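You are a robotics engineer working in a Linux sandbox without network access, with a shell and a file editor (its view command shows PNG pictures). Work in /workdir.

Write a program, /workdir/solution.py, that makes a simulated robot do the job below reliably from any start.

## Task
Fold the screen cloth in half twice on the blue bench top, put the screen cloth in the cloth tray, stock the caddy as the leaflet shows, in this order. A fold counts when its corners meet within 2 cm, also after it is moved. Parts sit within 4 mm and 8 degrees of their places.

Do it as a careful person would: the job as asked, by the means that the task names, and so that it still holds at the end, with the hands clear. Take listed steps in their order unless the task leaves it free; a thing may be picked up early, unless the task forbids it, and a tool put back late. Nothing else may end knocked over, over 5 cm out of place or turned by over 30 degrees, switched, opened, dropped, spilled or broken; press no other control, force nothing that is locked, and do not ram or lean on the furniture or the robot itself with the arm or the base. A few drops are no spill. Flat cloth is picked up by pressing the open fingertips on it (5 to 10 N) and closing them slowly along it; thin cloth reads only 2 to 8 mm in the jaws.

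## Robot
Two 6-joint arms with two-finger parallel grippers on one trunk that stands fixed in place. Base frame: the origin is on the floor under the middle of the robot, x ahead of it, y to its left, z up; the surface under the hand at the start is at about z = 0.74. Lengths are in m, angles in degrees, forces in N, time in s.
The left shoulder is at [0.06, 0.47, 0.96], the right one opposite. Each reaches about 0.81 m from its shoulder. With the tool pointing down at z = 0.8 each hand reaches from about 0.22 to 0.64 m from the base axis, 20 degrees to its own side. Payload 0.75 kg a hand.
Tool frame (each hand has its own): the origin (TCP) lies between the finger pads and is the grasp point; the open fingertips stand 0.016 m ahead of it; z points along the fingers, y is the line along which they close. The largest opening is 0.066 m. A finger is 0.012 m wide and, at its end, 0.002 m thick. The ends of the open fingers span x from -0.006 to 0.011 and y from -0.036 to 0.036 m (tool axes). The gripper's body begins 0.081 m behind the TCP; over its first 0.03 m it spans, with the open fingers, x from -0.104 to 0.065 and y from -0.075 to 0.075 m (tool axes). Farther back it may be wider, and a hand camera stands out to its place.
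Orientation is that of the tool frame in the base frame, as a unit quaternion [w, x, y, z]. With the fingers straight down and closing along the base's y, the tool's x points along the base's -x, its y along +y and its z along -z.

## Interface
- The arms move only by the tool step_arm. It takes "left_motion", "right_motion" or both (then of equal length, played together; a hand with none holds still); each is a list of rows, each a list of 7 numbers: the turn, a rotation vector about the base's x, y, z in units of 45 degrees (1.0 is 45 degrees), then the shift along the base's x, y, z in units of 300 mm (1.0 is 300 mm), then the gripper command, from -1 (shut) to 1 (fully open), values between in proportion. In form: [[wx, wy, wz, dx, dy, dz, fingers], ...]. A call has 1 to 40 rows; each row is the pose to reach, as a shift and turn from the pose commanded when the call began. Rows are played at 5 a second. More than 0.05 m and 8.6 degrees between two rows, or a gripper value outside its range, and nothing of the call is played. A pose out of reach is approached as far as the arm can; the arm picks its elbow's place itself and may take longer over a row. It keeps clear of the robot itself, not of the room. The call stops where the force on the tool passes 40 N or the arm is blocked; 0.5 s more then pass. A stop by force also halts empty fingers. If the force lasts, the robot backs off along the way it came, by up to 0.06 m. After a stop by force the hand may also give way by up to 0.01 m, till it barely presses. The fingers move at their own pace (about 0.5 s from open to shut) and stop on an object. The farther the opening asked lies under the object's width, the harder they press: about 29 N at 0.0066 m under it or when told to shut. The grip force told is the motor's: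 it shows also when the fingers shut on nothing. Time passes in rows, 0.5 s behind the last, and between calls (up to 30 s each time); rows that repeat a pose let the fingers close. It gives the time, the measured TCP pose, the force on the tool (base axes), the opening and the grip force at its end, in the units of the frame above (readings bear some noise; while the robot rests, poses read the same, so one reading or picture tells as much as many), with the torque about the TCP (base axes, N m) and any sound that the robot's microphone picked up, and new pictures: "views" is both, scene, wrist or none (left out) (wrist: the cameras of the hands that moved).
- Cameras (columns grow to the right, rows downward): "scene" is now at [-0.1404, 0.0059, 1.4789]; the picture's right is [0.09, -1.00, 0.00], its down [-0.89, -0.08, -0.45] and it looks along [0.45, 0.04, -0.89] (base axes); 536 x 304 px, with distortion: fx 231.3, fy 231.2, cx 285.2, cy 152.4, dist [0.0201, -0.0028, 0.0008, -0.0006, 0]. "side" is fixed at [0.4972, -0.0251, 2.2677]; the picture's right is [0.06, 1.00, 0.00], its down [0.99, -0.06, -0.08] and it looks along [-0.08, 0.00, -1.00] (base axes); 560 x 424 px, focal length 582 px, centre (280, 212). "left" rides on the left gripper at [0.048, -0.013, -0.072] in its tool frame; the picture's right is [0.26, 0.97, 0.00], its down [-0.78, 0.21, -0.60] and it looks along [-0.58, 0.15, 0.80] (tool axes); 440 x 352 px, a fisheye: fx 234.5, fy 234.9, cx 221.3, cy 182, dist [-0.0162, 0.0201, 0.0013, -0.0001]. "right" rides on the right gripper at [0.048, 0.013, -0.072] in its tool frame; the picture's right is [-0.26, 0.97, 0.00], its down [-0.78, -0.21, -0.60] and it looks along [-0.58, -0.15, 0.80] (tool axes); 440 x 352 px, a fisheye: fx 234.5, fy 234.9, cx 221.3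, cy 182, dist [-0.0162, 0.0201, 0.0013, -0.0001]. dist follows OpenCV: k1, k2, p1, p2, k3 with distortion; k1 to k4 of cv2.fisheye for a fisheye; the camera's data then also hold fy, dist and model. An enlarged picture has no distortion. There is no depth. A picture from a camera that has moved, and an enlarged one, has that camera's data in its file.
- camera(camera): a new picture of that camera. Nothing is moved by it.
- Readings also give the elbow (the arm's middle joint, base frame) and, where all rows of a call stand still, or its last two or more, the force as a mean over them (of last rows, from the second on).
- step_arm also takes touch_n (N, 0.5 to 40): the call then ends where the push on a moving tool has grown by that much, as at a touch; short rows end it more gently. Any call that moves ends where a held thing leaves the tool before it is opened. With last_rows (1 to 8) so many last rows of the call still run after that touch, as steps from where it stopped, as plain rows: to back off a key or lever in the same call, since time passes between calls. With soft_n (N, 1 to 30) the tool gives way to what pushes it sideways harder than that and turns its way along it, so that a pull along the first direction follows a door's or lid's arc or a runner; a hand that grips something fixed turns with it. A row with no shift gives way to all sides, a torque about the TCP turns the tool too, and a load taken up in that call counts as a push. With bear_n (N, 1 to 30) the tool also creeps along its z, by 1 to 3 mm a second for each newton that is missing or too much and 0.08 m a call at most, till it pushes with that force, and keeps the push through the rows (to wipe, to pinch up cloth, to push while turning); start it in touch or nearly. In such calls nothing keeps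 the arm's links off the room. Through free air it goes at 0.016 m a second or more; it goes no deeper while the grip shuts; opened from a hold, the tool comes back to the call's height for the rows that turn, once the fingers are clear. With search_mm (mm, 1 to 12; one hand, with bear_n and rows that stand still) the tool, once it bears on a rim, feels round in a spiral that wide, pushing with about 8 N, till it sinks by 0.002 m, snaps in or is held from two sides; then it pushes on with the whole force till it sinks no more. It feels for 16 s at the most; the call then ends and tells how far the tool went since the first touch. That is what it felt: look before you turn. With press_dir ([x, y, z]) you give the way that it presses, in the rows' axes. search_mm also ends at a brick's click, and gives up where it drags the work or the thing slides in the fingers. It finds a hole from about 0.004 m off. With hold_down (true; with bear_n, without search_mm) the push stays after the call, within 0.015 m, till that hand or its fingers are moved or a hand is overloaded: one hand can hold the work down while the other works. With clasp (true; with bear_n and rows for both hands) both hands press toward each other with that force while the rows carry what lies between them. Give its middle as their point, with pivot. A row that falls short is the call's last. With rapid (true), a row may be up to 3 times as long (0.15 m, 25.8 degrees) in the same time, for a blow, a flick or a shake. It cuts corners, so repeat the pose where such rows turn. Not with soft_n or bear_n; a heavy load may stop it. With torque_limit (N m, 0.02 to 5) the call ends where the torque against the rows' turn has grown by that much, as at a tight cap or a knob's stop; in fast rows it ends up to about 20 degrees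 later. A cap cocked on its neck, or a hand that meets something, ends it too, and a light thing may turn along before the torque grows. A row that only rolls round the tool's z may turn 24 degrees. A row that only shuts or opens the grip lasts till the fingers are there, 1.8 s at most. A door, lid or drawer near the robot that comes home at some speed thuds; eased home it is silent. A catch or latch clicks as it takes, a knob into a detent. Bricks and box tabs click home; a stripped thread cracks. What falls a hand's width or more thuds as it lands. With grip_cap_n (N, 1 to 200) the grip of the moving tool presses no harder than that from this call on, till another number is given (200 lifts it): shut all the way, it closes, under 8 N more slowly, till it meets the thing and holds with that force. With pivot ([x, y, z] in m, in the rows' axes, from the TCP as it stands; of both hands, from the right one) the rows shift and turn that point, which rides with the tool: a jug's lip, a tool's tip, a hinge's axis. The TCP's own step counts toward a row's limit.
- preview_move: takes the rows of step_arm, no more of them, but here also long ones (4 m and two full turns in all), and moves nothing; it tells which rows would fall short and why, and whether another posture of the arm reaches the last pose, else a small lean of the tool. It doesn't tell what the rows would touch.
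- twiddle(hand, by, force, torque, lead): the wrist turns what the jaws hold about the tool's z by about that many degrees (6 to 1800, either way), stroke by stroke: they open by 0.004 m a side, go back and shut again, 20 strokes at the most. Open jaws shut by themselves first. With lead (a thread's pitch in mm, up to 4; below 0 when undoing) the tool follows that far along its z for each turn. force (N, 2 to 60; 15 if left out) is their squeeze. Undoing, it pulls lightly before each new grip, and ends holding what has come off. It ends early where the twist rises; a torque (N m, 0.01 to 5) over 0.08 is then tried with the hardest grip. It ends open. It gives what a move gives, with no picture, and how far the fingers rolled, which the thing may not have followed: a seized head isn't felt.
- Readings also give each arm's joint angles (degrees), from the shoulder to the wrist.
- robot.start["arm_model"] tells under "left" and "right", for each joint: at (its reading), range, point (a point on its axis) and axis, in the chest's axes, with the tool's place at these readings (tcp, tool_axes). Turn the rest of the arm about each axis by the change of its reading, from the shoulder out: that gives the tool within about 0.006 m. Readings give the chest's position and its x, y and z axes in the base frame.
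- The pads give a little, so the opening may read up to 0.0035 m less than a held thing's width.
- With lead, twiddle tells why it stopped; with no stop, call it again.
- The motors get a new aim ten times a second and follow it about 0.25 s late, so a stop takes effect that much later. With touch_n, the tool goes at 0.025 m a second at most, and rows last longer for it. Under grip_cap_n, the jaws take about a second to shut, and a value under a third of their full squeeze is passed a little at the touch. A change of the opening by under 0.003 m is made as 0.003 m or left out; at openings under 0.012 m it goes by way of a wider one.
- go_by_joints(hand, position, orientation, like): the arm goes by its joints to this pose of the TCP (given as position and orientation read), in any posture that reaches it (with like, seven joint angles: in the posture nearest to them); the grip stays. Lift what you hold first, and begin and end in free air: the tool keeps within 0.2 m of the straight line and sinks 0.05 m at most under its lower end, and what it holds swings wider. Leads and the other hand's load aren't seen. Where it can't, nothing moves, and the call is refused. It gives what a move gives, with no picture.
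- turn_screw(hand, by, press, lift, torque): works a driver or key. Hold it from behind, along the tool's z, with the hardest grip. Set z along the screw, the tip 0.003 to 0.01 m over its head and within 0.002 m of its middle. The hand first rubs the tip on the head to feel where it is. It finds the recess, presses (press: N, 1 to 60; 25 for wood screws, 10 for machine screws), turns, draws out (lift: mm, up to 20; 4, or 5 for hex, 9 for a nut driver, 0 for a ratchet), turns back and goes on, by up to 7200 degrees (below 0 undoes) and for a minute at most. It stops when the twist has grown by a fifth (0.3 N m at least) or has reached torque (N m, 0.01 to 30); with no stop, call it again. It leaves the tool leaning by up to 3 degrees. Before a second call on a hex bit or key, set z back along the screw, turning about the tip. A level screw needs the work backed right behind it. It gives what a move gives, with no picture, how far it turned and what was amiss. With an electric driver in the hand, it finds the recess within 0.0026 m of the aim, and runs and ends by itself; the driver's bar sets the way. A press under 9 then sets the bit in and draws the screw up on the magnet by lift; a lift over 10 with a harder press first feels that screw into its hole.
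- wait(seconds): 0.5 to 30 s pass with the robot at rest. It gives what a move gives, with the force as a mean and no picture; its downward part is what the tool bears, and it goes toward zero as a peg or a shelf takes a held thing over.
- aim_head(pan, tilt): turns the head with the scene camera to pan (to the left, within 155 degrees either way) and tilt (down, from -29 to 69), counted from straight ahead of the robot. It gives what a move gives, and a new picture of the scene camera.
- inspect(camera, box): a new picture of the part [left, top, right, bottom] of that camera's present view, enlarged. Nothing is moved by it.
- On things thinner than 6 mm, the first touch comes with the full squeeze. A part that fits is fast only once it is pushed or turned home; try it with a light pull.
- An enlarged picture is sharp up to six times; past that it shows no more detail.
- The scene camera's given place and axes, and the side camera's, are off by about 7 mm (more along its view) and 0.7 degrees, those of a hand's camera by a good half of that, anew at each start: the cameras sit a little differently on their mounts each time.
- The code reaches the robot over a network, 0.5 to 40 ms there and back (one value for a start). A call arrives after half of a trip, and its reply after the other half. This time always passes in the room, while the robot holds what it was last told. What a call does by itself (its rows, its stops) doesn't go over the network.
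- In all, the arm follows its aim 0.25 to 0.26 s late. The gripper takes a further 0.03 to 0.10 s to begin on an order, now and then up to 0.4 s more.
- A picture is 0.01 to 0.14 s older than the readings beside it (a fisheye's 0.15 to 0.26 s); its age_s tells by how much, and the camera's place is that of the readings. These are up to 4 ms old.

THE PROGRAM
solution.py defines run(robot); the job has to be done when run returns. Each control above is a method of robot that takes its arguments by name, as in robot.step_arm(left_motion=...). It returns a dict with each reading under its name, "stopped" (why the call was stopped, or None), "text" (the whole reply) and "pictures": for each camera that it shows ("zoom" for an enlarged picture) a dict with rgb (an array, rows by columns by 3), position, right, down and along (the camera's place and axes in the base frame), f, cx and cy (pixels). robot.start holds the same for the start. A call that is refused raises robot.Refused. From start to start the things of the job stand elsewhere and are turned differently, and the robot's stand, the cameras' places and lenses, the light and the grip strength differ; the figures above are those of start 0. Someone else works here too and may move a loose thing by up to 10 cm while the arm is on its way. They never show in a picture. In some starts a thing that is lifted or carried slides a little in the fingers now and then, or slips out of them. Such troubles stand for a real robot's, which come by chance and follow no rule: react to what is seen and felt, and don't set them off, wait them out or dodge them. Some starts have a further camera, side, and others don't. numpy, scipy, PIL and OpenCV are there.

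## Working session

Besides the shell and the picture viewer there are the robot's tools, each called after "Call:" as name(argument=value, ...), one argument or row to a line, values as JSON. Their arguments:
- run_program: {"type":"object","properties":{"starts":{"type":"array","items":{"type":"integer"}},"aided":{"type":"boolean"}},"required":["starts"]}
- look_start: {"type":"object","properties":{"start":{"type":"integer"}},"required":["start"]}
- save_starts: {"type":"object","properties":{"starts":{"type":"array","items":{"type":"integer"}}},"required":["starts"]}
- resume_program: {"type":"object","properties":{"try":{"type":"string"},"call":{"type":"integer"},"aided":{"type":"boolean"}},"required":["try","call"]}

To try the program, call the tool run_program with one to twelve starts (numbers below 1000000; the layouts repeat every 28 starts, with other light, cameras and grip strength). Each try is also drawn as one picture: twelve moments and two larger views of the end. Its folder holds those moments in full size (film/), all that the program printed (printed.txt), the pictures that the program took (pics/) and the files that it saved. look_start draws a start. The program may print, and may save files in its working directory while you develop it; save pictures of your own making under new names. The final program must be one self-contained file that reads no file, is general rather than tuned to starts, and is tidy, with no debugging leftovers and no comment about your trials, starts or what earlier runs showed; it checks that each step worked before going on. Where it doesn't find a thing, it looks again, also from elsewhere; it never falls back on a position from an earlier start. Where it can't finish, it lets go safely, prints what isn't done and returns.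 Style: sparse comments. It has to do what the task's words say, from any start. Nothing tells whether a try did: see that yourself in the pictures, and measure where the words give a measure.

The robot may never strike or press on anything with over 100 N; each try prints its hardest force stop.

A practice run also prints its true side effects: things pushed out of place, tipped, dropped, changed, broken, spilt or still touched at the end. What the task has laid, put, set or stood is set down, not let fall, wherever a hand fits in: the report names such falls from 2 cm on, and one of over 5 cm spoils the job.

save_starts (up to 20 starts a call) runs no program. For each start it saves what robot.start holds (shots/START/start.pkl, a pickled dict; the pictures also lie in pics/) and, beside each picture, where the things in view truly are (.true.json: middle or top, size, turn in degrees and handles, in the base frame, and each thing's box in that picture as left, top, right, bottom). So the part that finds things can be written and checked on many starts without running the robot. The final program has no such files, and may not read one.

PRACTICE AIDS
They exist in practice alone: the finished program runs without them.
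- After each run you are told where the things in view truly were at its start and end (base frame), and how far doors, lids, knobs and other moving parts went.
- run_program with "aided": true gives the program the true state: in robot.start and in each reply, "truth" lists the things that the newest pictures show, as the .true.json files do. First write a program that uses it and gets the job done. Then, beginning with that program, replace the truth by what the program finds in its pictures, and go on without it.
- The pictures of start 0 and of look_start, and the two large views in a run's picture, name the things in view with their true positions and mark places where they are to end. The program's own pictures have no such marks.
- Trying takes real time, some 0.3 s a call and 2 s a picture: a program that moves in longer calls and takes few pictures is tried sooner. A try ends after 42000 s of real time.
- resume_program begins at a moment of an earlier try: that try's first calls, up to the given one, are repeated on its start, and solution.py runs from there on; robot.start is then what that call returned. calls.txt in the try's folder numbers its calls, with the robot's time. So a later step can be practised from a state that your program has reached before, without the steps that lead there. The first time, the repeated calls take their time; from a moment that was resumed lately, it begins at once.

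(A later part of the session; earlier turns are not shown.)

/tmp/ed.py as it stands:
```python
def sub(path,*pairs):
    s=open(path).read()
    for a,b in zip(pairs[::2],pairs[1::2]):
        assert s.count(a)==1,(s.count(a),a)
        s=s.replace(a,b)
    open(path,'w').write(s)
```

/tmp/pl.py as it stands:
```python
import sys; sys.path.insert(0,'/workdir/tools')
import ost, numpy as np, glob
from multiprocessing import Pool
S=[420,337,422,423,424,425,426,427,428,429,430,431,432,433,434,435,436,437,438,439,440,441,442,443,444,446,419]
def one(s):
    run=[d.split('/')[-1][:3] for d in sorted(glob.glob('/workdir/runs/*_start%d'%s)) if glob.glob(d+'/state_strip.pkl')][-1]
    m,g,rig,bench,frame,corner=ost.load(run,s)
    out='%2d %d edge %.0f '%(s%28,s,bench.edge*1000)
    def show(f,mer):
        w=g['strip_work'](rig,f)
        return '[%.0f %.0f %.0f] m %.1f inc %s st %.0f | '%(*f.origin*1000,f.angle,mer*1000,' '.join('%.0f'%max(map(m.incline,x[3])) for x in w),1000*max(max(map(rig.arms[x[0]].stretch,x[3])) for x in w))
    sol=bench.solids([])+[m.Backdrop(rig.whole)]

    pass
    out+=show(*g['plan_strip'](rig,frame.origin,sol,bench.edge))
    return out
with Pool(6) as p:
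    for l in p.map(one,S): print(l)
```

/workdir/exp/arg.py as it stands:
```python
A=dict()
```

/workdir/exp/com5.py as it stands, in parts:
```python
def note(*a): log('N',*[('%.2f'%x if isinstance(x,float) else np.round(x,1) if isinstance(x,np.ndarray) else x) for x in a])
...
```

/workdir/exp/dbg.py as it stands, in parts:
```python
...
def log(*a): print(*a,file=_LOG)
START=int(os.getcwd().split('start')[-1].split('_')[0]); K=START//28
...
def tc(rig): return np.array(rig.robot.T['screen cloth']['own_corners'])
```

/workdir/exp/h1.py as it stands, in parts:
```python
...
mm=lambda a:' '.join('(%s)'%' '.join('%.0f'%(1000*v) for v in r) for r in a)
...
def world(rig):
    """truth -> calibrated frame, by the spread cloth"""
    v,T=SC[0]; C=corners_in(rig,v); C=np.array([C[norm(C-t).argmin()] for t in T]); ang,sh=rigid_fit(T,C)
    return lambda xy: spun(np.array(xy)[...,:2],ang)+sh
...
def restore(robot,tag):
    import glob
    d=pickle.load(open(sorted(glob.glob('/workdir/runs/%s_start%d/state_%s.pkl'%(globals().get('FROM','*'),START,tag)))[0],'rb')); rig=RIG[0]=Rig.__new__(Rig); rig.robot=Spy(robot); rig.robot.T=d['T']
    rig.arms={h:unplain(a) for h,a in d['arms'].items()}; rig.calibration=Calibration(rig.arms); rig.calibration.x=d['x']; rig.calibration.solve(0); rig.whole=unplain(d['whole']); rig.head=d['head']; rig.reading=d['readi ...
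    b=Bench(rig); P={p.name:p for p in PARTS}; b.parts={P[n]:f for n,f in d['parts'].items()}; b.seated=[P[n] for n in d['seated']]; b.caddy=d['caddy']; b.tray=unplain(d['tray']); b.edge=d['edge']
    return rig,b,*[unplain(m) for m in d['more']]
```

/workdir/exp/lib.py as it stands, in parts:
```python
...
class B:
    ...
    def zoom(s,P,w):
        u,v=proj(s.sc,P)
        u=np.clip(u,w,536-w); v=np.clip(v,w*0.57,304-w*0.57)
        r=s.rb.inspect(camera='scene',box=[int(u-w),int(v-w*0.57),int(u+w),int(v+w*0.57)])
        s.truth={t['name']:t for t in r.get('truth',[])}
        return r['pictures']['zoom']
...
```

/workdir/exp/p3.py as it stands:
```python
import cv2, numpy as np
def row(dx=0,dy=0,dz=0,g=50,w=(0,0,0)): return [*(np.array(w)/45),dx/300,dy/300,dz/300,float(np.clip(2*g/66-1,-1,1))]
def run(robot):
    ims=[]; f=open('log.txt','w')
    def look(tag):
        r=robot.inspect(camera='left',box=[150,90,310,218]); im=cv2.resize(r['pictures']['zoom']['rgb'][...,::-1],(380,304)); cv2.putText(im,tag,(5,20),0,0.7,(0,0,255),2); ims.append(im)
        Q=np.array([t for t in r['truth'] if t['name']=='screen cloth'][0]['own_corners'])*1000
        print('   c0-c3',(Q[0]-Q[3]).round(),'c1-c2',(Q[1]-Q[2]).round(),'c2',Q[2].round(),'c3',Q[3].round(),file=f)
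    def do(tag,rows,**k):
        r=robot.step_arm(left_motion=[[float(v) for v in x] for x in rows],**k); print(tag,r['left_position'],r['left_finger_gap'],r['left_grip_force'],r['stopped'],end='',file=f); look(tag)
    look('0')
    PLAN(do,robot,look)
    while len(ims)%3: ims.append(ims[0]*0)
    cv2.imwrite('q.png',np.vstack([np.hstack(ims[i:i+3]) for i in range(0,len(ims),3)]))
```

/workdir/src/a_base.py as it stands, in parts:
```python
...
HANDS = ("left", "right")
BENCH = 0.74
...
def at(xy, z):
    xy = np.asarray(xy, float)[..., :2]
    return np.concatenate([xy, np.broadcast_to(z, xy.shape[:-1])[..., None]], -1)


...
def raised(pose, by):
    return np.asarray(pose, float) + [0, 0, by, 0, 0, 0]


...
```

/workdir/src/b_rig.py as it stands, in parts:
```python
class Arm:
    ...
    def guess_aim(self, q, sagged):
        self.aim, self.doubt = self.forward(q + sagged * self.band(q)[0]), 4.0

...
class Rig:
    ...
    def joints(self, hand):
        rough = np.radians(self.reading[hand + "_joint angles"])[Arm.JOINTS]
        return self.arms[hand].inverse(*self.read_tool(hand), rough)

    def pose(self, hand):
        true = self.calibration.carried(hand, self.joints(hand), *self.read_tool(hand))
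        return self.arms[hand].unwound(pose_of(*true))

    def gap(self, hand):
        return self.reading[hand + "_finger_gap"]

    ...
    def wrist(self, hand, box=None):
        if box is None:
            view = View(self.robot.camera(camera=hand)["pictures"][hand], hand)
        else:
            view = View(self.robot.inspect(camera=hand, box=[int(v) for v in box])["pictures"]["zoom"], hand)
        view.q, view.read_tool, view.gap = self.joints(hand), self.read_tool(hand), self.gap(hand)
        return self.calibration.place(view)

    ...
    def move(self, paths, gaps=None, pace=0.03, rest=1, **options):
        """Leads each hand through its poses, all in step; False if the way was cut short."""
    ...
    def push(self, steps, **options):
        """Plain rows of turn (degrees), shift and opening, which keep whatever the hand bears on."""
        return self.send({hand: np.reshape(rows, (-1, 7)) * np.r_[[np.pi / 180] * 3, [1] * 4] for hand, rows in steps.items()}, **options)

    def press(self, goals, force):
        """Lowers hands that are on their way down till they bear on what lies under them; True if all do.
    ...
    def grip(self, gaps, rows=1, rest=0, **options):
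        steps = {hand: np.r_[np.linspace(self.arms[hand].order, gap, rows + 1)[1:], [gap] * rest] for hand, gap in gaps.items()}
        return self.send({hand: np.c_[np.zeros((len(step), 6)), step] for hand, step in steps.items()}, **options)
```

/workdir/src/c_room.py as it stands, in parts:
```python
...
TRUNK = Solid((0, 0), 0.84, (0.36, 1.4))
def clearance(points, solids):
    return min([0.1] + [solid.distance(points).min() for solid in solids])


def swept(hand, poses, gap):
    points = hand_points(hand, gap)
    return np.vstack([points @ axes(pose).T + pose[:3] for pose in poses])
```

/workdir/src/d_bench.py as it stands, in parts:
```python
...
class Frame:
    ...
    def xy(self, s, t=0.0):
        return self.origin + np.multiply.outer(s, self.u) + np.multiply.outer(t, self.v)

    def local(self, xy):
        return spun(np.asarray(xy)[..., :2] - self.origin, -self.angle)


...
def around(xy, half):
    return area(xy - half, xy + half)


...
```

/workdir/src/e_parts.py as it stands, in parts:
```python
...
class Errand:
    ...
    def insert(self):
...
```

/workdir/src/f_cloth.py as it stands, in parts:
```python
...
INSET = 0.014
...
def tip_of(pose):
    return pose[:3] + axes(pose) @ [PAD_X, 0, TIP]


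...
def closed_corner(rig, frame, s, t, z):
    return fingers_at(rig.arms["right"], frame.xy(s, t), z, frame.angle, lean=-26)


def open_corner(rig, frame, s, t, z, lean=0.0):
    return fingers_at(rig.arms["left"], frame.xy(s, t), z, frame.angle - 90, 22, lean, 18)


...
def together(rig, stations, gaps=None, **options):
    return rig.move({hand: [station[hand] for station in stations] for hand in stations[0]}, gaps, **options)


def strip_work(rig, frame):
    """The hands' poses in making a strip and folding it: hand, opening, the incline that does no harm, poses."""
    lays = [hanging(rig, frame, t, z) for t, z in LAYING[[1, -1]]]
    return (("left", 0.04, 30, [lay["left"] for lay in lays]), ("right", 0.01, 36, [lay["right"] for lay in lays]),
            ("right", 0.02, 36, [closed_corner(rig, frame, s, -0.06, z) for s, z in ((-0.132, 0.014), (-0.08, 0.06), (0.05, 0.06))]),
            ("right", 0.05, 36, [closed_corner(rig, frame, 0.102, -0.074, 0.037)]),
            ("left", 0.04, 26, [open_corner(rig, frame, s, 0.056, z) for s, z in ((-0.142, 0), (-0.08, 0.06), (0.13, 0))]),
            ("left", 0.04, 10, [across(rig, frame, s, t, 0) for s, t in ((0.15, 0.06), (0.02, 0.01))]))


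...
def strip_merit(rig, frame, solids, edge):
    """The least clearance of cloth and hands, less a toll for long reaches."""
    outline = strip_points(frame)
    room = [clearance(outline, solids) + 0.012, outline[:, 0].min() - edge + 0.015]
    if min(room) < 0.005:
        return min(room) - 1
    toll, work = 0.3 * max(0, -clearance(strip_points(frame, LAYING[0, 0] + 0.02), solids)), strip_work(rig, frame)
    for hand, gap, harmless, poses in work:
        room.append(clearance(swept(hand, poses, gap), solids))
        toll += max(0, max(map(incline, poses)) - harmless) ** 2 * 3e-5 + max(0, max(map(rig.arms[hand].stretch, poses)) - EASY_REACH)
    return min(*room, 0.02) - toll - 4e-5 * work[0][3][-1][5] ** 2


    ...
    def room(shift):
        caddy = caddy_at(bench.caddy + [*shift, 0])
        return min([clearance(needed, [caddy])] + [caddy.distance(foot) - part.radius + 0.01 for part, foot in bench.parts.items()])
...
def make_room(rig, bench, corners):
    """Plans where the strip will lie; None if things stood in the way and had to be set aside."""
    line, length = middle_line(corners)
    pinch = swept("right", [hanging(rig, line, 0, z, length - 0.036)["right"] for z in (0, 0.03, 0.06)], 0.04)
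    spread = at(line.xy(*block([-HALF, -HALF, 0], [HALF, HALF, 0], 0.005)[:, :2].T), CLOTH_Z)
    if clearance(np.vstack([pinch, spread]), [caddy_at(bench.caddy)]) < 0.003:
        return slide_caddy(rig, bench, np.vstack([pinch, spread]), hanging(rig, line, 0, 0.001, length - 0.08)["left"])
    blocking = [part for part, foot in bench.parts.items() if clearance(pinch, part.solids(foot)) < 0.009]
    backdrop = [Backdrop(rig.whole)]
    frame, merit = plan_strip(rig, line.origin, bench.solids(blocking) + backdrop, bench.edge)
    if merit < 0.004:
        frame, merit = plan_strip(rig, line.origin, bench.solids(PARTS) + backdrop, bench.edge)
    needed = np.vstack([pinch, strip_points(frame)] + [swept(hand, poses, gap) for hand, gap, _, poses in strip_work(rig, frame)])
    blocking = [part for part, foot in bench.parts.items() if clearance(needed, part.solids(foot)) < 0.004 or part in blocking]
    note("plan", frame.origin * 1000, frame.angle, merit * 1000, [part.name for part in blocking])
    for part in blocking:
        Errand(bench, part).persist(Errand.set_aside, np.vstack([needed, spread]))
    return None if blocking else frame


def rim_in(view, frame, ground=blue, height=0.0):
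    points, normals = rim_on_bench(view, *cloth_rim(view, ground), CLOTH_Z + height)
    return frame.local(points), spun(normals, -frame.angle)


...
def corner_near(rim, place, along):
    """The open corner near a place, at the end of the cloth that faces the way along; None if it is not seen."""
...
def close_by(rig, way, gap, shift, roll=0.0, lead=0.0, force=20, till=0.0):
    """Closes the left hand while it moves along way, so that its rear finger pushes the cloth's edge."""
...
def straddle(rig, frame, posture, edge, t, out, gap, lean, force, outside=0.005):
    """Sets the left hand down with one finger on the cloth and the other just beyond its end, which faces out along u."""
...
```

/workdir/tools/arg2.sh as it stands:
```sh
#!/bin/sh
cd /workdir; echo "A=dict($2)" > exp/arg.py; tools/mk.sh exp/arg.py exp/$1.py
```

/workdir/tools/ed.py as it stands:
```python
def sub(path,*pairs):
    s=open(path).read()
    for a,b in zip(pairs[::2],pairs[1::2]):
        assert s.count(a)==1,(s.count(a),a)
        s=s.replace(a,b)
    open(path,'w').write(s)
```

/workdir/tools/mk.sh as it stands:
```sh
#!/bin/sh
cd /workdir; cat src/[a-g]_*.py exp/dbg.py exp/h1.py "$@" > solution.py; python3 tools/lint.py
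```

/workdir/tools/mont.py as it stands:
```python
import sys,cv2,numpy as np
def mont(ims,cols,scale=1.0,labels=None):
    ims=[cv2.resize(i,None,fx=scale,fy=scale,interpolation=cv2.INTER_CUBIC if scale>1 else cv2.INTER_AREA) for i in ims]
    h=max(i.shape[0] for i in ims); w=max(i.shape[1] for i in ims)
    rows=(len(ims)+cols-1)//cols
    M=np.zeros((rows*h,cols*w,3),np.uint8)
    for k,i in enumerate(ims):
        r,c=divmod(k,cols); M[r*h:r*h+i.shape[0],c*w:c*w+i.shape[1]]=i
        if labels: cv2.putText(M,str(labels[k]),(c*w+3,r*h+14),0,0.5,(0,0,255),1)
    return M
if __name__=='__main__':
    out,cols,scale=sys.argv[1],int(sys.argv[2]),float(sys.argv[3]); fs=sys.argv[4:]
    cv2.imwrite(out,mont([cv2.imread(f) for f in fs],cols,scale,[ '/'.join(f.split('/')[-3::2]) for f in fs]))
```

```bash
cd /workdir && cat > /tmp/e1.py <<'EOF'
import sys; sys.path.insert(0,'/workdir/tools')
from ed import sub
sub('/workdir/src/f_cloth.py',
'((-0.142, 0), (-0.08, 0.06), (0.13, 0))','((-0.133, 0), (-0.08, 0.06), (0.13, 0))',
'''        room.append(clearance(swept(hand, poses, gap), solids))
''','''        points = swept(hand, poses, gap)
        room += [clearance(points, solids), 5 * (clearance(points, [TRUNK]) - 0.01)]
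''')
EOF
python3 /tmp/e1.py; python3 /tmp/pl.py | cut -c1-62 | paste - -; cat exp/e67.py | sed -n '12,40p'
```

```text
 0 420 edge 238 [407 80 -3] m 19.2 inc 23 38 26 26 22 8 st 582	 1 337 edge 236 [415 108 2] m 17.6 inc 25 40 28 36 22 12 st 58
 2 422 edge 236 [411 77 0] m 15.0 inc 27 36 26 29 22 14 st 582	 3 423 edge 238 [407 66 -3] m 17.4 inc 25 35 26 26 22 12 st 58
 4 424 edge 236 [411 84 -2] m 19.0 inc 22 40 26 33 22 5 st 582	 5 425 edge 278 [438 78 3] m 7.1 inc 31 36 31 39 22 18 st 582 
 6 426 edge 238 [411 130 -4] m 8.6 inc 15 56 31 36 22 0 st 581	 7 427 edge 236 [411 66 0] m 16.8 inc 27 33 26 28 22 10 st 582
 8 428 edge 236 [411 104 0] m 18.7 inc 23 40 26 32 22 8 st 582	 9 429 edge 236 [407 99 -3] m 18.5 inc 22 42 26 28 22 9 st 582
10 430 edge 236 [457 101 4] m 5.7 inc 28 45 41 51 22 15 st 582	11 431 edge 236 [411 124 4] m 0.5 inc 19 42 32 39 22 0 st 582 
12 432 edge 236 [407 129 2] m 8.9 inc 17 46 31 38 22 0 st 581 	13 433 edge 236 [407 115 -3] m 16.7 inc 19 47 27 33 22 3 st 58
14 434 edge 236 [423 111 0] m 17.6 inc 23 44 30 37 22 9 st 581	15 435 edge 238 [415 94 0] m 19.3 inc 22 39 26 33 22 3 st 582 
16 436 edge 236 [411 99 0] m 18.6 inc 24 39 26 32 22 10 st 582	17 437 edge 236 [407 88 -3] m 19.0 inc 23 39 26 28 22 8 st 582
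18 438 edge 236 [407 85 -3] m 18.7 inc 23 40 26 30 22 10 st 58	19 439 edge 240 [411 106 -3] m 18.1 inc 20 44 26 31 22 3 st 58
20 440 edge 236 [407 92 -3] m 19.0 inc 23 39 26 27 22 9 st 582	21 441 edge 236 [404 131 -1] m 8.9 inc 15 49 29 35 22 0 st 581
22 442 edge 236 [411 69 0] m 16.7 inc 27 33 26 29 22 10 st 581	23 443 edge 236 [411 121 0] m 16.7 inc 18 46 31 37 22 0 st 581
24 444 edge 236 [407 93 -3] m 18.7 inc 23 41 26 30 22 8 st 582	26 446 edge 290 [448 101 4] m 11.3 inc 28 40 35 44 22 15 st 58
27 419 edge 236 [411 96 0] m 18.7 inc 23 40 26 33 22 8 st 582 	
    rig.reading.update({k:v for k,v in robot.start.items() if k!='pictures'})
    far=logged('C far')[-1]; aside=far[1]-near[1]-(0.001 if FROM=='198' else 0.003)
    end=far[0]-(0.058 if rig.gap("left") < 0.0034 and FROM=='198' else 0.052)+0.4*aside
    def both(s, z, ahead, aside=aside):
        return {"left": open_corner(rig, frame, s + ahead, t + aside, z), "right": closed_corner(rig, frame, s, held[1] + 0.004 + aside, z)}
    S=[both(end - s, z, 0.012) for s, z in ((0.045, 0.062), (0.015, 0.034), (0, 0.015))]
    emulate(rig,S+[dict(S[-1],left=both(end, 0.012, 0.015)["left"])])
    def tell(tag):
        note('cloth',frame,tag,*[np.r_[frame.local(tip_of(rig.pose(h)))-far,tip_of(rig.pose(h))[2]-BENCH] for h in HANDS])
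        z=rig.zoom(around(frame.xy(far[0]-0.04),0.08)); a=rig.wrist('right'); b=rig.wrist('left')
        cv2.imwrite('t_%s.png'%tag,np.vstack([cv2.resize(z.rgb,(440,250)),a.rgb[:260],b.rgb[:260]])[...,::-1].astype(np.uint8))
    tell('0')
    V=A['V']
    if A.get('loosen',1):
        for gap, force in ((0.006, 200), (0.0, 3)): rig.grip({"right": gap}, rest=2, grip_cap_n=force)
    if V=='D':
        rig.grip({'right':0.024},rows=2,rest=1,grip_cap_n=200); tell('1')
        for s, z, more, pace in ((0.008, 0.012, 0.022, 0.004), (0.03, 0.012, 0.02, 0.006)):
            rig.move({'left':both(end + s, z, more)['left']}, {"left": 0.03}, pace=pace, grip_cap_n=200)
        tell('2')
        rig.move({'left':both(end+0.034,0.055,0.02)['left'],'right':both(end+0.004,0.055,0)['right']},pace=0.015); tell('3')
    if V=='J':
        for k,(s, z, more, pace) in enumerate(((0.008, 0.012, 0.022, 0.004), (0.03, 0.012, 0.02, 0.006), (0.034, 0.055, 0.02, 0.015))):
            together(rig, [both(end + s, z, more, aside)], {"left": 0.03, "right": 0.024}, pace=pace, grip_cap_n=200); tell(str(k+1))
    if V=='E':
        g=A.get('g',0.05); tr=held[1]+0.004+aside
        rig.push({'right':[[0,0,0,*(at(-frame.v*max(0,k*g/2*0.9-0.009),max(0,k*g/2*0.44-0.004))),k*g] for k in (0.25,0.5,0.75,1,1)]},grip_cap_n=200); tell('1')
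        rig.move({'right':closed_corner(rig,frame,end+0.008,tr-0.014,0.06)},pace=0.012); tell('2')
        rig.move({'left':both(end + 0.008, 0.012, 0.022)['left']}, {"left": 0.03}, pace=0.004, grip_cap_n=200)
```

```bash
cd /workdir && sed -i 's/    if merit < 0.004:/    if merit < 0.0065:/' src/f_cloth.py && cat > exp/e72.py <<'EOF'
FROM=A.get('FROM','226')
def run(robot):
    rig,bench,frame,near=restore(robot,'strip'); held=frame.local(tip_of(rig.pose('right'))); t=near[1]-INSET
    rig.reading.update({k:v for k,v in robot.start.items() if k!='pictures'})
    for h,arm in rig.arms.items(): arm.guess_aim(rig.joints(h),1); arm.order=0.0
    def both(s, z, ahead, aside):
        return {"left": open_corner(rig, frame, s + ahead, t + aside, z), "right": closed_corner(rig, frame, s, held[1] + 0.004 + aside, z)}
    def tell(tag):
        note('cloth',frame,tag,*[np.r_[frame.local(tip_of(rig.pose(h))),tip_of(rig.pose(h))[2]-BENCH] for h in HANDS],rig.reading['left_force'][2])
        z=rig.zoom(around(frame.xy(0.1,0.03),0.08)); b=rig.wrist('left')
        cv2.imwrite('t_%s.png'%tag,np.vstack([cv2.resize(z.rgb,(440,250)),b.rgb[:260]])[...,::-1].astype(np.uint8))
    together(rig,[both(0.04,0.07,0.005,0)],pace=0.01,rest=2)
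    far=corner_near(rim_in(rig.wrist("left"), frame), [0.15,0.07], U); log(far); tell('0')
    aside=far[1]-near[1]+A.get('out',0.004); hem=A.get('hem',0.036)
    together(rig, [both(far[0] - hem - s, z, 0.012, aside) for s, z in ((0.06, 0.062), (0.03, 0.034), (0.015, 0.02))], pace=0.012)
    down=open_corner(rig, frame, far[0] - hem, t + aside, 0.004)
    rig.move({"left": raised(down,0.006)}, pace=0.004)
    rig.press({'left':down},A.get('force',4)); tell('1')
    d=at(frame.xy(*A.get('d',(0.014,-0.016)))-frame.origin,0)
    rig.push({h:[[0,0,0,*(d*k*f),0] for k in (*np.linspace(.125,1,8),1)] for h,f in zip(HANDS,(1,1))}); tell('2')
    rig.move({'left':raised(rig.pose('left'),0.008)},pace=0.004,rest=2); tell('3')
    log(corner_near(rim_in(rig.wrist("left"), frame), far, U))
EOF
tools/arg2.sh e72 ""
```

```text
(no output)
```

Call:
resume_program(
  try="226_start463",
  call=97,
  aided=true,
)

```text
start 463: the program ran to its end; ended at 163 s after 21 calls; force stops 0; side effects: cs cloth is still touched; picture: runs/227_start463/film.png
truly, at the start (base frame, m): screen cloth middle [0.467, 0.057, 0.741], its own corners [[0.309, 0.198, 0.741], [0.325, -0.099, 0.741], [0.623, -0.078, 0.742], [0.606, 0.21, 0.741]], 100% lying open; blue bench top top [0.585, 0.025, 0.74], turned -90.0 degrees; cloth tray inside top [0.435, 0.36, 0.744], turned -90.0 degrees; cleaning caddy middle [0.585, -0.282, 0.754], turned -89.0 degrees; solvent bottle middle [0.546, -0.467, 0.793], turned 120.0 degrees; screen spray middle [0.347, -0.14, 0.794], turned -118.0 degrees; finger cot tube middle [0.433, -0.196, 0.775], turned -109.0 degrees; air blower middle [0.339, -0.456, 0.794], turned -77.0 degrees; swab tube middle [0.383, -0.323, 0.783], turned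 75.0 degrees; lens brush middle [0.282, -0.281, 0.78], turned -89.0 degrees; inspection torch middle [0.331, -0.317, 0.782], turned 164.0 degrees; sticker tub middle [0.282, -0.205, 0.769], turned 43.0 degrees
truly, at the end (base frame, m): screen cloth middle [0.486, 0.095, 0.747], its own corners [[0.557, 0.165, 0.741], [0.525, 0.162, 0.758], [0.524, 0.155, 0.752], [0.563, 0.137, 0.742]], 25% lying open; cloth tray inside top [0.435, 0.36, 0.744], turned -90.0 degrees; cleaning caddy middle [0.585, -0.282, 0.754], turned -89.0 degrees; solvent bottle middle [0.546, -0.467, 0.793], turned 120.0 degrees; screen spray middle [0.347, -0.14, 0.794], turned -118.0 degrees; finger cot tube middle [0.433, -0.196, 0.775], turned -109.0 degrees; air blower middle [0.339, -0.456, 0.794], turned -77.0 degrees; swab tube middle [0.383, -0.323, 0.783], turned 75.0 degrees; lens brush middle [0.282, -0.281, 0.78], turned -89.0 degrees; inspection torch middle [0.331, -0.317, 0.782], turned 164.0 degrees; sticker tub middle [0.282, -0.205, 0.769], turned 43.0 degrees; cloth tray middle [0.435, 0.36, 0.752], turned -90.0 degrees; pack of surface wipes middle [0.855, 0.225, 0.766], turned -93.0 degrees; leaflet middle [0.766, -0.265, 0.873], turned -90.0 degrees
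```

```bash
cd /workdir && cat runs/227_*/log.txt; python3 tools/mont.py v/a.png 4 0.7 runs/227_*/t_*.png
```

```text
[0.1365 0.0885]
C 0 #2 (-11 26 -1) (-94 -1 78) (-95 -9 72) max 122 top 99 c3 (144 65 1) [50.  51.8 79.3] [ 43.3 -51.   83. ] 0.6
C 1 #9 (-11 27 -1) (-43 23 7) (-44 16 1) max 49 top 36 c3 (144 65 1) [101.   77.    7.4] [ 87.  -27.9  24.3] 8.2
C 2 #13 (-8 29 -1) (-40 25 7) (-40 18 1) max 48 top 33 c3 (157 50 1) [116.8  64.4   7.5] [102.8 -42.2  21.9] 8.6
C 3 #17 (-7 28 -1) (-39 23 16) (-40 16 10) max 48 top 34 c3 (157 50 1) [117.5  63.1  17.1] [102.8 -42.7  21.4] -6.7
[0.1503 0.0777]
```

View /workdir/v/a.png

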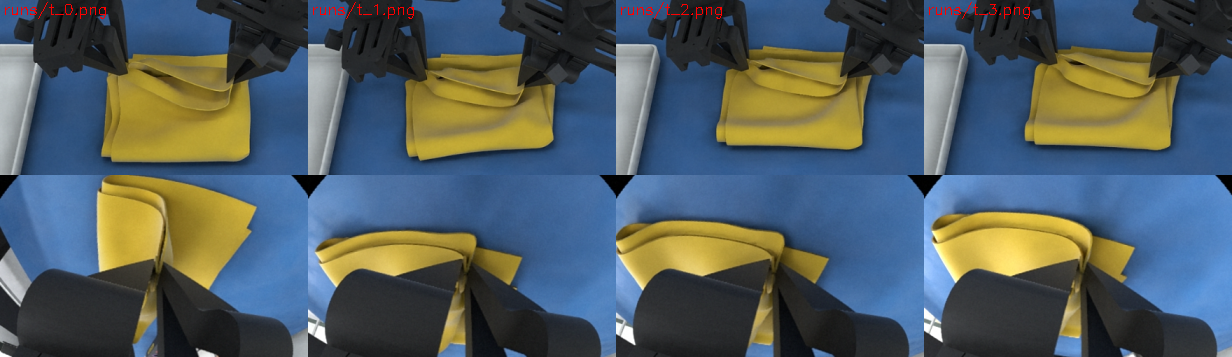

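```bash
cd /workdir; for d in runs/226_*; do echo -n "${d: -3}:$(grep 'SAVE strip' $d/log.txt | tail -1 | cut -d' ' -f3) "; done; cat > exp/e73.py <<'EOF'
RUN=int(os.getcwd().split('/')[-1].split('_')[0])
FROM=A.get('FROM',{}).get(RUN,'226')
def run(robot):
    rig,bench,frame,corner=restore(robot,'strip'); gap=A.get('gap',0.04); inset=A.get('inset',0.014); loose=A.get('loose',0.013); light=A.get('light',0.005)
    def tell(tag):
        rig.zoom(around(frame.xy(0.0),0.2)); Q=tc(rig)[[3,0,1,2]]; L=np.c_[frame.local(world(rig)(Q)),Q[:,2]-0.741]; g=rig.gap('left')
        log(START,tag,rig.robot.n,mm([L[1]-L[0],L[2]-L[3],L[0,:2],L[3]]),'gap %.1f F %.0f'%(g*1000,rig.reading['left_grip_force']))
        cv2.imwrite('t_%02d%s.png'%(rig.robot.n,tag),rig.wrist('left',[150,90,310,218]).rgb[...,::-1].astype(np.uint8))
    held = frame.local(tip_of(rig.pose("right")))
    straddle(rig, frame, open_corner, corner[0], corner[1] - inset, -1, gap, 2.7, 8)
    close_by(rig, frame.u, gap, (gap - loose) / 2, lead=0.004, till=loose); tell('loose')
    pose = raised(rig.pose("left"), 0.003)
    rig.move({"left": pose}, pace=0.002)
    rig.move({"left": pose + [*A.get('shift',-0.002) * frame.u, 0, 0, 0, 0]}, {"left": light}, pace=0.002, rest=3, grip_cap_n=200); tell('closed')
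    for k in range(2):
      if rig.gap("left") > 0.0085:
        rig.grip({"left": rig.gap("left") + 0.006}, rest=1)
        rig.grip({"left": light-0.001}, rest=2); tell('again')
    s,t=frame.local(tip_of(rig.pose('left'))); ahead=s-held[0]
    rig.move({'left':open_corner(rig,frame,s+0.012,t,0.028)},pace=0.01,rest=2); tell('lifted')
    def both(s, z, ahead, aside=0.0):
        return {"left": open_corner(rig, frame, s + ahead, t + aside, z), "right": closed_corner(rig, frame, s, held[1] + 0.004 + aside, z)}
    together(rig, [both(held[0] + 0.014, 0.03, ahead), both(held[0] + 0.05, 0.06, ahead)], pace=0.01)
    rig.grip({'left':0.0},rest=3,grip_cap_n=20); tell('arc')
EOF
tools/arg2.sh e73 "FROM={229:'220',230:'220'}"
```

```text
358:76 424:89 426:86 430:61 431:63 441:104 459:64 460:59 463:81 465:65 
```

Call:
resume_program(
  try="226_start463",
  call=81,
  aided=true,
)

```text
start 463: the program ran to its end; ended at 149 s after 20 calls; force stops 0; side effects: cs cloth is still touched; picture: runs/228_start463/film.png
truly, at the start (base frame, m): screen cloth middle [0.467, 0.057, 0.741], its own corners [[0.309, 0.198, 0.741], [0.325, -0.099, 0.741], [0.623, -0.078, 0.742], [0.606, 0.21, 0.741]], 100% lying open; blue bench top top [0.585, 0.025, 0.74], turned -90.0 degrees; cloth tray inside top [0.435, 0.36, 0.744], turned -90.0 degrees; cleaning caddy middle [0.585, -0.282, 0.754], turned -89.0 degrees; solvent bottle middle [0.546, -0.467, 0.793], turned 120.0 degrees; screen spray middle [0.347, -0.14, 0.794], turned -118.0 degrees; finger cot tube middle [0.433, -0.196, 0.775], turned -109.0 degrees; air blower middle [0.339, -0.456, 0.794], turned -77.0 degrees; swab tube middle [0.383, -0.323, 0.783], turned 75.0 degrees; lens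 brush middle [0.282, -0.281, 0.78], turned -89.0 degrees; inspection torch middle [0.331, -0.317, 0.782], turned 164.0 degrees; sticker tub middle [0.282, -0.205, 0.769], turned 43.0 degrees
truly, at the end (base frame, m): screen cloth middle [0.414, 0.096, 0.756], its own corners [[0.546, 0.171, 0.741], [0.336, 0.159, 0.807], [0.336, 0.154, 0.8], [0.552, 0.151, 0.742]], 40% lying open; blue bench top top [0.585, 0.025, 0.74], turned -90.0 degrees; cloth tray inside top [0.435, 0.36, 0.744], turned -90.0 degrees; cleaning caddy middle [0.585, -0.282, 0.754], turned -89.0 degrees; solvent bottle middle [0.546, -0.467, 0.793], turned 120.0 degrees; screen spray middle [0.347, -0.14, 0.794], turned -118.0 degrees; finger cot tube middle [0.433, -0.196, 0.775], turned -109.0 degrees; air blower middle [0.339, -0.456, 0.794], turned -77.0 degrees; swab tube middle [0.383, -0.323, 0.783], turned 75.0 degrees; lens brush middle [0.282, -0.281, 0.78], turned -89.0 degrees; inspection torch middle [0.331, -0.317, 0.782], turned 164.0 degrees; sticker tub middle [0.282, -0.205, 0.769], turned 43.0 degrees; cloth tray middle [0.435, 0.36, 0.752], turned -90.0 degrees
```

Call:
resume_program(
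  try="220_start463",
  call=62,
  aided=true,
)

```text
start 463: the program ran to its end; ended at 124 s after 21 calls; force stops 0; side effects: cs cloth is still touched; picture: runs/229_start463/film.png
truly, at the start (base frame, m): screen cloth middle [0.467, 0.057, 0.741], its own corners [[0.309, 0.198, 0.741], [0.325, -0.099, 0.741], [0.623, -0.078, 0.742], [0.606, 0.21, 0.741]], 100% lying open; blue bench top top [0.585, 0.025, 0.74], turned -90.0 degrees; cloth tray inside top [0.435, 0.36, 0.744], turned -90.0 degrees; cleaning caddy middle [0.585, -0.282, 0.754], turned -89.0 degrees; solvent bottle middle [0.546, -0.467, 0.793], turned 120.0 degrees; screen spray middle [0.347, -0.14, 0.794], turned -118.0 degrees; finger cot tube middle [0.433, -0.196, 0.775], turned -109.0 degrees; air blower middle [0.339, -0.456, 0.794], turned -77.0 degrees; swab tube middle [0.383, -0.323, 0.783], turned 75.0 degrees; lens brush middle [0.282, -0.281, 0.78], turned -89.0 degrees; inspection torch middle [0.331, -0.317, 0.782], turned 164.0 degrees; sticker tub middle [0.282, -0.205, 0.769], turned 43.0 degrees
truly, at the end (base frame, m): screen cloth middle [0.408, 0.094, 0.751], its own corners [[0.549, 0.159, 0.743], [0.315, 0.162, 0.792], [0.315, 0.162, 0.784], [0.553, 0.15, 0.741]], 44% lying open; blue bench top top [0.585, 0.025, 0.74], turned -90.0 degrees; cloth tray inside top [0.435, 0.36, 0.744], turned -90.0 degrees; cleaning caddy middle [0.585, -0.282, 0.754], turned -89.0 degrees; solvent bottle middle [0.546, -0.467, 0.793], turned 120.0 degrees; screen spray middle [0.347, -0.14, 0.794], turned -118.0 degrees; finger cot tube middle [0.433, -0.196, 0.775], turned -109.0 degrees; air blower middle [0.339, -0.456, 0.794], turned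 -77.0 degrees; swab tube middle [0.383, -0.323, 0.783], turned 75.0 degrees; lens brush middle [0.282, -0.281, 0.78], turned -89.0 degrees; inspection torch middle [0.331, -0.317, 0.782], turned 164.0 degrees; sticker tub middle [0.282, -0.205, 0.769], turned 43.0 degrees; cloth tray middle [0.435, 0.36, 0.752], turned -90.0 degrees
```

Call:
resume_program(
  try="220_start459",
  call=85,
  aided=true,
)

```text
start 459: the program ran to its end; ended at 151 s after 19 calls; force stops 0; side effects: cs cloth is still touched; picture: runs/230_start459/film.png
truly, at the start (base frame, m): screen cloth middle [0.395, 0.195, 0.741], its own corners [[0.235, 0.333, 0.741], [0.256, 0.036, 0.741], [0.554, 0.062, 0.742], [0.531, 0.35, 0.741]], 100% lying open; blue bench top top [0.535, 0.175, 0.74], turned -90.0 degrees; cloth tray inside top [0.385, 0.51, 0.744], turned -90.0 degrees; cleaning caddy middle [0.422, -0.049, 0.754], turned -177.0 degrees; solvent bottle middle [0.464, -0.297, 0.793], turned -41.0 degrees; screen spray middle [0.249, -0.109, 0.794], turned -102.0 degrees; finger cot tube middle [0.285, -0.393, 0.775], turned -169.0 degrees; air blower middle [0.25, -0.183, 0.794], turned -151.0 degrees; swab tube middle [0.261, -0.28, 0.783], turned -174.0 degrees; lens brush middle [0.224, -0.006, 0.78], turned 94.0 degrees; inspection torch middle [0.389, -0.315, 0.782], turned -103.0 degrees; sticker tub middle [0.361, -0.199, 0.769], turned 160.0 degrees; cloth tray middle [0.385, 0.51, 0.752], turned -90.0 degrees
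truly, at the end (base frame, m): screen cloth middle [0.426, 0.138, 0.757], its own corners [[0.542, 0.236, 0.742], [0.336, 0.179, 0.809], [0.336, 0.184, 0.813], [0.546, 0.225, 0.742]], 39% lying open; blue bench top top [0.535, 0.175, 0.74], turned -90.0 degrees; cloth tray inside top [0.385, 0.51, 0.744], turned -90.0 degrees; cleaning caddy middle [0.422, -0.049, 0.754], turned -177.0 degrees; solvent bottle middle [0.464, -0.297, 0.793], turned -41.0 degrees; screen spray middle [0.249, -0.109, 0.794], turned -102.0 degrees; finger cot tube middle [0.285, -0.393, 0.775], turned -169.0 degrees; air blower middle [0.25, -0.183, 0.794], turned -151.0 degrees; swab tube middle [0.261, -0.28, 0.783], turned -174.0 degrees; lens brush middle [0.224, -0.006, 0.78], turned 94.0 degrees; inspection torch middle [0.389, -0.315, 0.782], turned -103.0 degrees; sticker tub middle [0.361, -0.199, 0.769], turned 160.0 degrees; cloth tray middle [0.385, 0.51, 0.752], turned -90.0 degrees; leaflet middle [0.702, -0.071, 0.873], turned -94.0 degrees
```

```bash
cd /workdir && cat runs/2{28,29,30}_*/log.txt
```

```text
N land #6 [-5.2  4.4] None 3.2 2.9
463 loose 8 (2 8 1) (-0 8 8) (145 64) (-123 55 0) gap 11.7 F 0
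463 closed 12 (-6 17 -1) (-0 6 6) (145 64) (-123 55 4) gap 6.0 F 3
463 lifted 15 (-7 20 -1) (-0 6 7) (145 64) (-111 55 26) gap 6.0 F 4
463 arc 19 (-7 20 -1) (-0 5 7) (145 64) (-71 57 59) gap 3.6 F 23
N land #7 [-3.7  2.7] None 2.9 2.9
463 loose 9 (3 5 1) (-3 1 10) (145 62) (-123 64 0) gap 12.6 F 0
463 closed 13 (-4 9 2) (-0 1 9) (145 63) (-125 62 1) gap 6.3 F 5
463 lifted 16 (-4 9 2) (1 1 8) (145 63) (-116 62 24) gap 6.3 F 6
STOP call 18 stopped in row 6 (left hand): the held thing left the tool; the commanded pose is now the measured one
463 arc 20 (-4 9 2) (0 0 8) (145 63) (-93 63 43) gap 3.6 F 22
N land #5 [-5.8  4.1] None 4.6 3.3
459 loose 7 (-3 12 -1) (-2 -3 0) (148 62) (-125 67 7) gap 12.9 F 0
459 closed 11 (-3 12 0) (-2 -4 -4) (146 63) (-123 65 11) gap 6.0 F 7
STOP call 13 stopped in row 4 (left hand): the held thing left the tool; the commanded pose is now the measured one
459 lifted 14 (-2 12 0) (-1 -5 -4) (145 63) (-111 65 35) gap 4.6 F 3
459 arc 18 (-2 12 0) (-1 -5 -4) (145 63) (-68 63 72) gap 3.5 F 19
```

```bash
cd /workdir && python3 tools/mont.py v/a.png 4 0.5 runs/228_*/t_*.png runs/229_*/t_*.png runs/230_*/t_*.png; python3 -c "
from PIL import Image; print(Image.open('/workdir/v/a.png').size)"
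```

```text
(880, 660)
```

View /workdir/v/a.png

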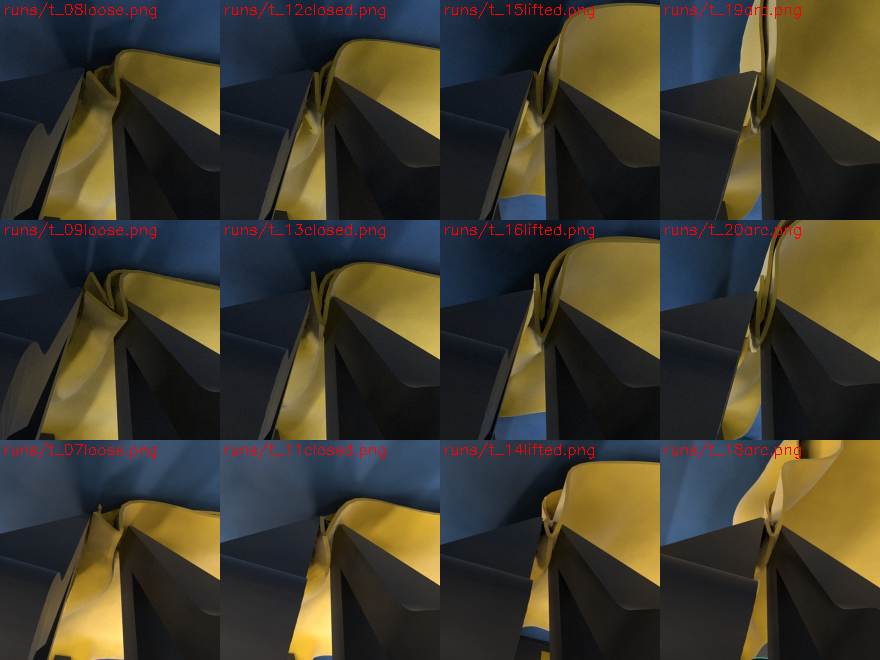

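```bash
cd /workdir && sed -n '88,94p' runs/228_start463/calls.txt | tr '\n' ';'; cat exp/p3.py > solution.py; cat >> solution.py <<'EOF'
import os
RUN=int(os.getcwd().split('/')[-1].split('_')[0])
def PLAN(do,robot,look):
    g=5
    if RUN==231: do('fw',[row(2,g=5),row(4,g=5),row(5,g=5),row(5,g=5)],grip_cap_n=200)
    if RUN==232: g=8; do('8',[row(1,g=8)]*3,grip_cap_n=200)
    do('lift',[row(15*k,0,22*k,g=g) for k in (.3,.6,.9,1,1)])
    do('sq',[row(g=0)]*4,grip_cap_n=20)
EOF
```

```text
88 139.8 s step_arm;89 139.9 s inspect;90 139.9 s inspect;91 141.1 s step_arm;92 142.6 s step_arm;93 142.6 s inspect;94 142.7 s inspect;
```

Call:
resume_program(
  try="228_start463",
  call=91,
  aided=true,
)

```text
start 463: the program ran to its end; ended at 146 s after 7 calls; force stops 0; side effects: cs cloth is still touched; picture: runs/231_start463/film.png
truly, at the start (base frame, m): screen cloth middle [0.467, 0.057, 0.741], its own corners [[0.309, 0.198, 0.741], [0.325, -0.099, 0.741], [0.623, -0.078, 0.742], [0.606, 0.21, 0.741]], 100% lying open; blue bench top top [0.585, 0.025, 0.74], turned -90.0 degrees; cloth tray inside top [0.435, 0.36, 0.744], turned -90.0 degrees; cleaning caddy middle [0.585, -0.282, 0.754], turned -89.0 degrees; solvent bottle middle [0.546, -0.467, 0.793], turned 120.0 degrees; screen spray middle [0.347, -0.14, 0.794], turned -118.0 degrees; finger cot tube middle [0.433, -0.196, 0.775], turned -109.0 degrees; air blower middle [0.339, -0.456, 0.794], turned -77.0 degrees; swab tube middle [0.383, -0.323, 0.783], turned 75.0 degrees; lens brush middle [0.282, -0.281, 0.78], turned -89.0 degrees; inspection torch middle [0.331, -0.317, 0.782], turned 164.0 degrees; sticker tub middle [0.282, -0.205, 0.769], turned 43.0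 degrees
truly, at the end (base frame, m): screen cloth middle [0.405, 0.095, 0.745], its own corners [[0.548, 0.165, 0.741], [0.303, 0.165, 0.771], [0.303, 0.159, 0.763], [0.552, 0.151, 0.742]], 46% lying open; blue bench top top [0.585, 0.025, 0.74], turned -90.0 degrees; cloth tray inside top [0.435, 0.36, 0.744], turned -90.0 degrees; cleaning caddy middle [0.585, -0.282, 0.754], turned -89.0 degrees; solvent bottle middle [0.546, -0.467, 0.793], turned 120.0 degrees; screen spray middle [0.347, -0.14, 0.794], turned -118.0 degrees; finger cot tube middle [0.433, -0.196, 0.775], turned -109.0 degrees; air blower middle [0.339, -0.456, 0.794], turned -77.0 degrees; swab tube middle [0.383, -0.323, 0.783], turned 75.0 degrees; lens brush middle [0.282, -0.281, 0.78], turned -89.0 degrees; inspection torch middle [0.331, -0.317, 0.782], turned 164.0 degrees; sticker tub middle [0.282, -0.205, 0.769], turned 43.0 degrees; cloth tray middle [0.435, 0.36, 0.752], turned -90.0 degrees
```

Call:
resume_program(
  try="228_start463",
  call=91,
  aided=true,
)

```text
start 463: the program ran to its end; ended at 146 s after 7 calls; force stops 0; side effects: cs cloth is still touched; picture: runs/232_start463/film.png
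truly, at the start (base frame, m): screen cloth middle [0.467, 0.057, 0.741], its own corners [[0.309, 0.198, 0.741], [0.325, -0.099, 0.741], [0.623, -0.078, 0.742], [0.606, 0.21, 0.741]], 100% lying open; blue bench top top [0.585, 0.025, 0.74], turned -90.0 degrees; cloth tray inside top [0.435, 0.36, 0.744], turned -90.0 degrees; cleaning caddy middle [0.585, -0.282, 0.754], turned -89.0 degrees; solvent bottle middle [0.546, -0.467, 0.793], turned 120.0 degrees; screen spray middle [0.347, -0.14, 0.794], turned -118.0 degrees; finger cot tube middle [0.433, -0.196, 0.775], turned -109.0 degrees; air blower middle [0.339, -0.456, 0.794], turned -77.0 degrees; swab tube middle [0.383, -0.323, 0.783], turned 75.0 degrees; lens brush middle [0.282, -0.281, 0.78], turned -89.0 degrees; inspection torch middle [0.331, -0.317, 0.782], turned 164.0 degrees; sticker tub middle [0.282, -0.205, 0.769], turned 43.0 degrees
truly, at the end (base frame, m): screen cloth middle [0.403, 0.097, 0.744], its own corners [[0.542, 0.176, 0.741], [0.3, 0.164, 0.771], [0.3, 0.157, 0.763], [0.552, 0.151, 0.742]], 46% lying open; blue bench top top [0.585, 0.025, 0.74], turned -90.0 degrees; cloth tray inside top [0.435, 0.36, 0.744], turned -90.0 degrees; cleaning caddy middle [0.585, -0.282, 0.754], turned -89.0 degrees; solvent bottle middle [0.546, -0.467, 0.793], turned 120.0 degrees; screen spray middle [0.347, -0.14, 0.794], turned -118.0 degrees; finger cot tube middle [0.433, -0.196, 0.775], turned -109.0 degrees; air blower middle [0.339, -0.456, 0.794], turned -77.0 degrees; swab tube middle [0.383, -0.323, 0.783], turned 75.0 degrees; lens brush middle [0.282, -0.281, 0.78], turned -89.0 degrees; inspection torch middle [0.331, -0.317, 0.782], turned 164.0 degrees; sticker tub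 middle [0.282, -0.205, 0.769], turned 43.0 degrees; cloth tray middle [0.435, 0.36, 0.752], turned -90.0 degrees
```

```bash
cd /workdir && cat runs/23[12]_*/log.txt
```

```text
   c0-c3 [2. 8. 1.] c1-c2 [-1.  6.  8.] c2 [285. 157. 744.] c3 [552. 151. 741.]
fw [0.2853, 0.1551, 0.7614] 0.006 4.7 None   c0-c3 [-4. 14. -1.] c1-c2 [0. 7. 7.] c2 [288. 159. 744.] c3 [552. 151. 742.]
lift [0.2995, 0.1551, 0.7799] 0.0063 5.9 None   c0-c3 [-4. 14. -1.] c1-c2 [0. 6. 8.] c2 [302. 160. 762.] c3 [552. 151. 742.]
sq [0.2999, 0.1539, 0.7807] 0.0039 23.6 None   c0-c3 [-4. 14. -1.] c1-c2 [0. 6. 8.] c2 [303. 159. 763.] c3 [552. 151. 742.]
   c0-c3 [2. 8. 1.] c1-c2 [-1.  6.  8.] c2 [285. 157. 744.] c3 [552. 151. 741.]
8 [0.2839, 0.1539, 0.7616] 0.0084 0.0 None   c0-c3 [-10.  25.  -1.] c1-c2 [0. 6. 7.] c2 [286. 158. 744.] c3 [552. 151. 742.]
lift [0.296, 0.1563, 0.7794] 0.0084 0.1 None   c0-c3 [-10.  25.  -1.] c1-c2 [2. 7. 9.] c2 [296. 158. 762.] c3 [552. 151. 742.]
sq [0.2967, 0.1555, 0.7806] 0.0036 23.0 None   c0-c3 [-10.  25.  -1.] c1-c2 [0. 7. 8.] c2 [300. 157. 763.] c3 [552. 151. 742.]
```

```bash
cd /workdir && cat exp/p3.py | sed "s/box=\[150,90,310,218\]/box=[110,30,410,270]/; s/^        Q=np.array/        ims.append(cv2.resize(robot.inspect(camera='scene',box=[190,130,330,236])['pictures']['zoom']['rgb'][...,::-1],(380,304)))\n        Q=np.array/; s/%3/%4/; s/i+3/i+4/; s/len(ims),3/len(ims),4/" > exp/p4.py; cat exp/p4.py > solution.py; cat >> solution.py <<'EOF'
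def PLAN(do,robot,look):
    do('wait',[row(0,g=13)]*8)
    do('8',[row(1,g=8)],grip_cap_n=200)
    do('8',[row(0,g=8)]*3)
EOF
```

```text
(no output)
```

Call:
resume_program(
  try="228_start463",
  call=91,
  aided=true,
)

```text
start 463: the program ran to its end; ended at 146 s after 11 calls; force stops 0; side effects: cs cloth is still touched; picture: runs/233_start463/film.png
truly, at the start (base frame, m): screen cloth middle [0.467, 0.057, 0.741], its own corners [[0.309, 0.198, 0.741], [0.325, -0.099, 0.741], [0.623, -0.078, 0.742], [0.606, 0.21, 0.741]], 100% lying open; blue bench top top [0.585, 0.025, 0.74], turned -90.0 degrees; cloth tray inside top [0.435, 0.36, 0.744], turned -90.0 degrees; cleaning caddy middle [0.585, -0.282, 0.754], turned -89.0 degrees; solvent bottle middle [0.546, -0.467, 0.793], turned 120.0 degrees; screen spray middle [0.347, -0.14, 0.794], turned -118.0 degrees; finger cot tube middle [0.433, -0.196, 0.775], turned -109.0 degrees; air blower middle [0.339, -0.456, 0.794], turned -77.0 degrees; swab tube middle [0.383, -0.323, 0.783], turned 75.0 degrees; lens brush middle [0.282, -0.281, 0.78], turned -89.0 degrees; inspection torch middle [0.331, -0.317, 0.782], turned 164.0 degrees; sticker tub middle [0.282, -0.205, 0.769], turned 43.0 degrees
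truly, at the end (base frame, m): screen cloth middle [0.404, 0.095, 0.743], its own corners [[0.55, 0.166, 0.741], [0.285, 0.164, 0.751], [0.285, 0.158, 0.744], [0.552, 0.151, 0.742]], 49% lying open; blue bench top top [0.585, 0.025, 0.74], turned -90.0 degrees; cloth tray inside top [0.435, 0.36, 0.744], turned -90.0 degrees; cleaning caddy middle [0.585, -0.282, 0.754], turned -89.0 degrees; solvent bottle middle [0.546, -0.467, 0.793], turned 120.0 degrees; screen spray middle [0.347, -0.14, 0.794], turned -118.0 degrees; finger cot tube middle [0.433, -0.196, 0.775], turned -109.0 degrees; air blower middle [0.339, -0.456, 0.794], turned -77.0 degrees; swab tube middle [0.383, -0.323, 0.783], turned 75.0 degrees; lens brush middle [0.282, -0.281, 0.78], turned -89.0 degrees; inspection torch middle [0.331, -0.317, 0.782], turned 164.0 degrees; sticker tub middle [0.282, -0.205, 0.769], turned 43.0 degrees; cloth tray middle [0.435, 0.36, 0.752], turned -90.0 degrees
```

```bash
cd /workdir && cat runs/233_*/log.txt
```

```text
   c0-c3 [2. 8. 1.] c1-c2 [-1.  6.  8.] c2 [285. 157. 744.] c3 [552. 151. 741.]
wait [0.2838, 0.153, 0.7611] 0.0123 0.1 None   c0-c3 [2. 8. 1.] c1-c2 [-1.  6.  8.] c2 [285. 157. 744.] c3 [552. 151. 741.]
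8 [0.2828, 0.1551, 0.7611] 0.0066 3.9 None   c0-c3 [-1. 14. -1.] c1-c2 [0. 6. 7.] c2 [286. 159. 743.] c3 [552. 151. 742.]
8 [0.2831, 0.1541, 0.7616] 0.009 0.0 None   c0-c3 [-2. 15. -1.] c1-c2 [0. 6. 7.] c2 [285. 158. 744.] c3 [552. 151. 742.]
```

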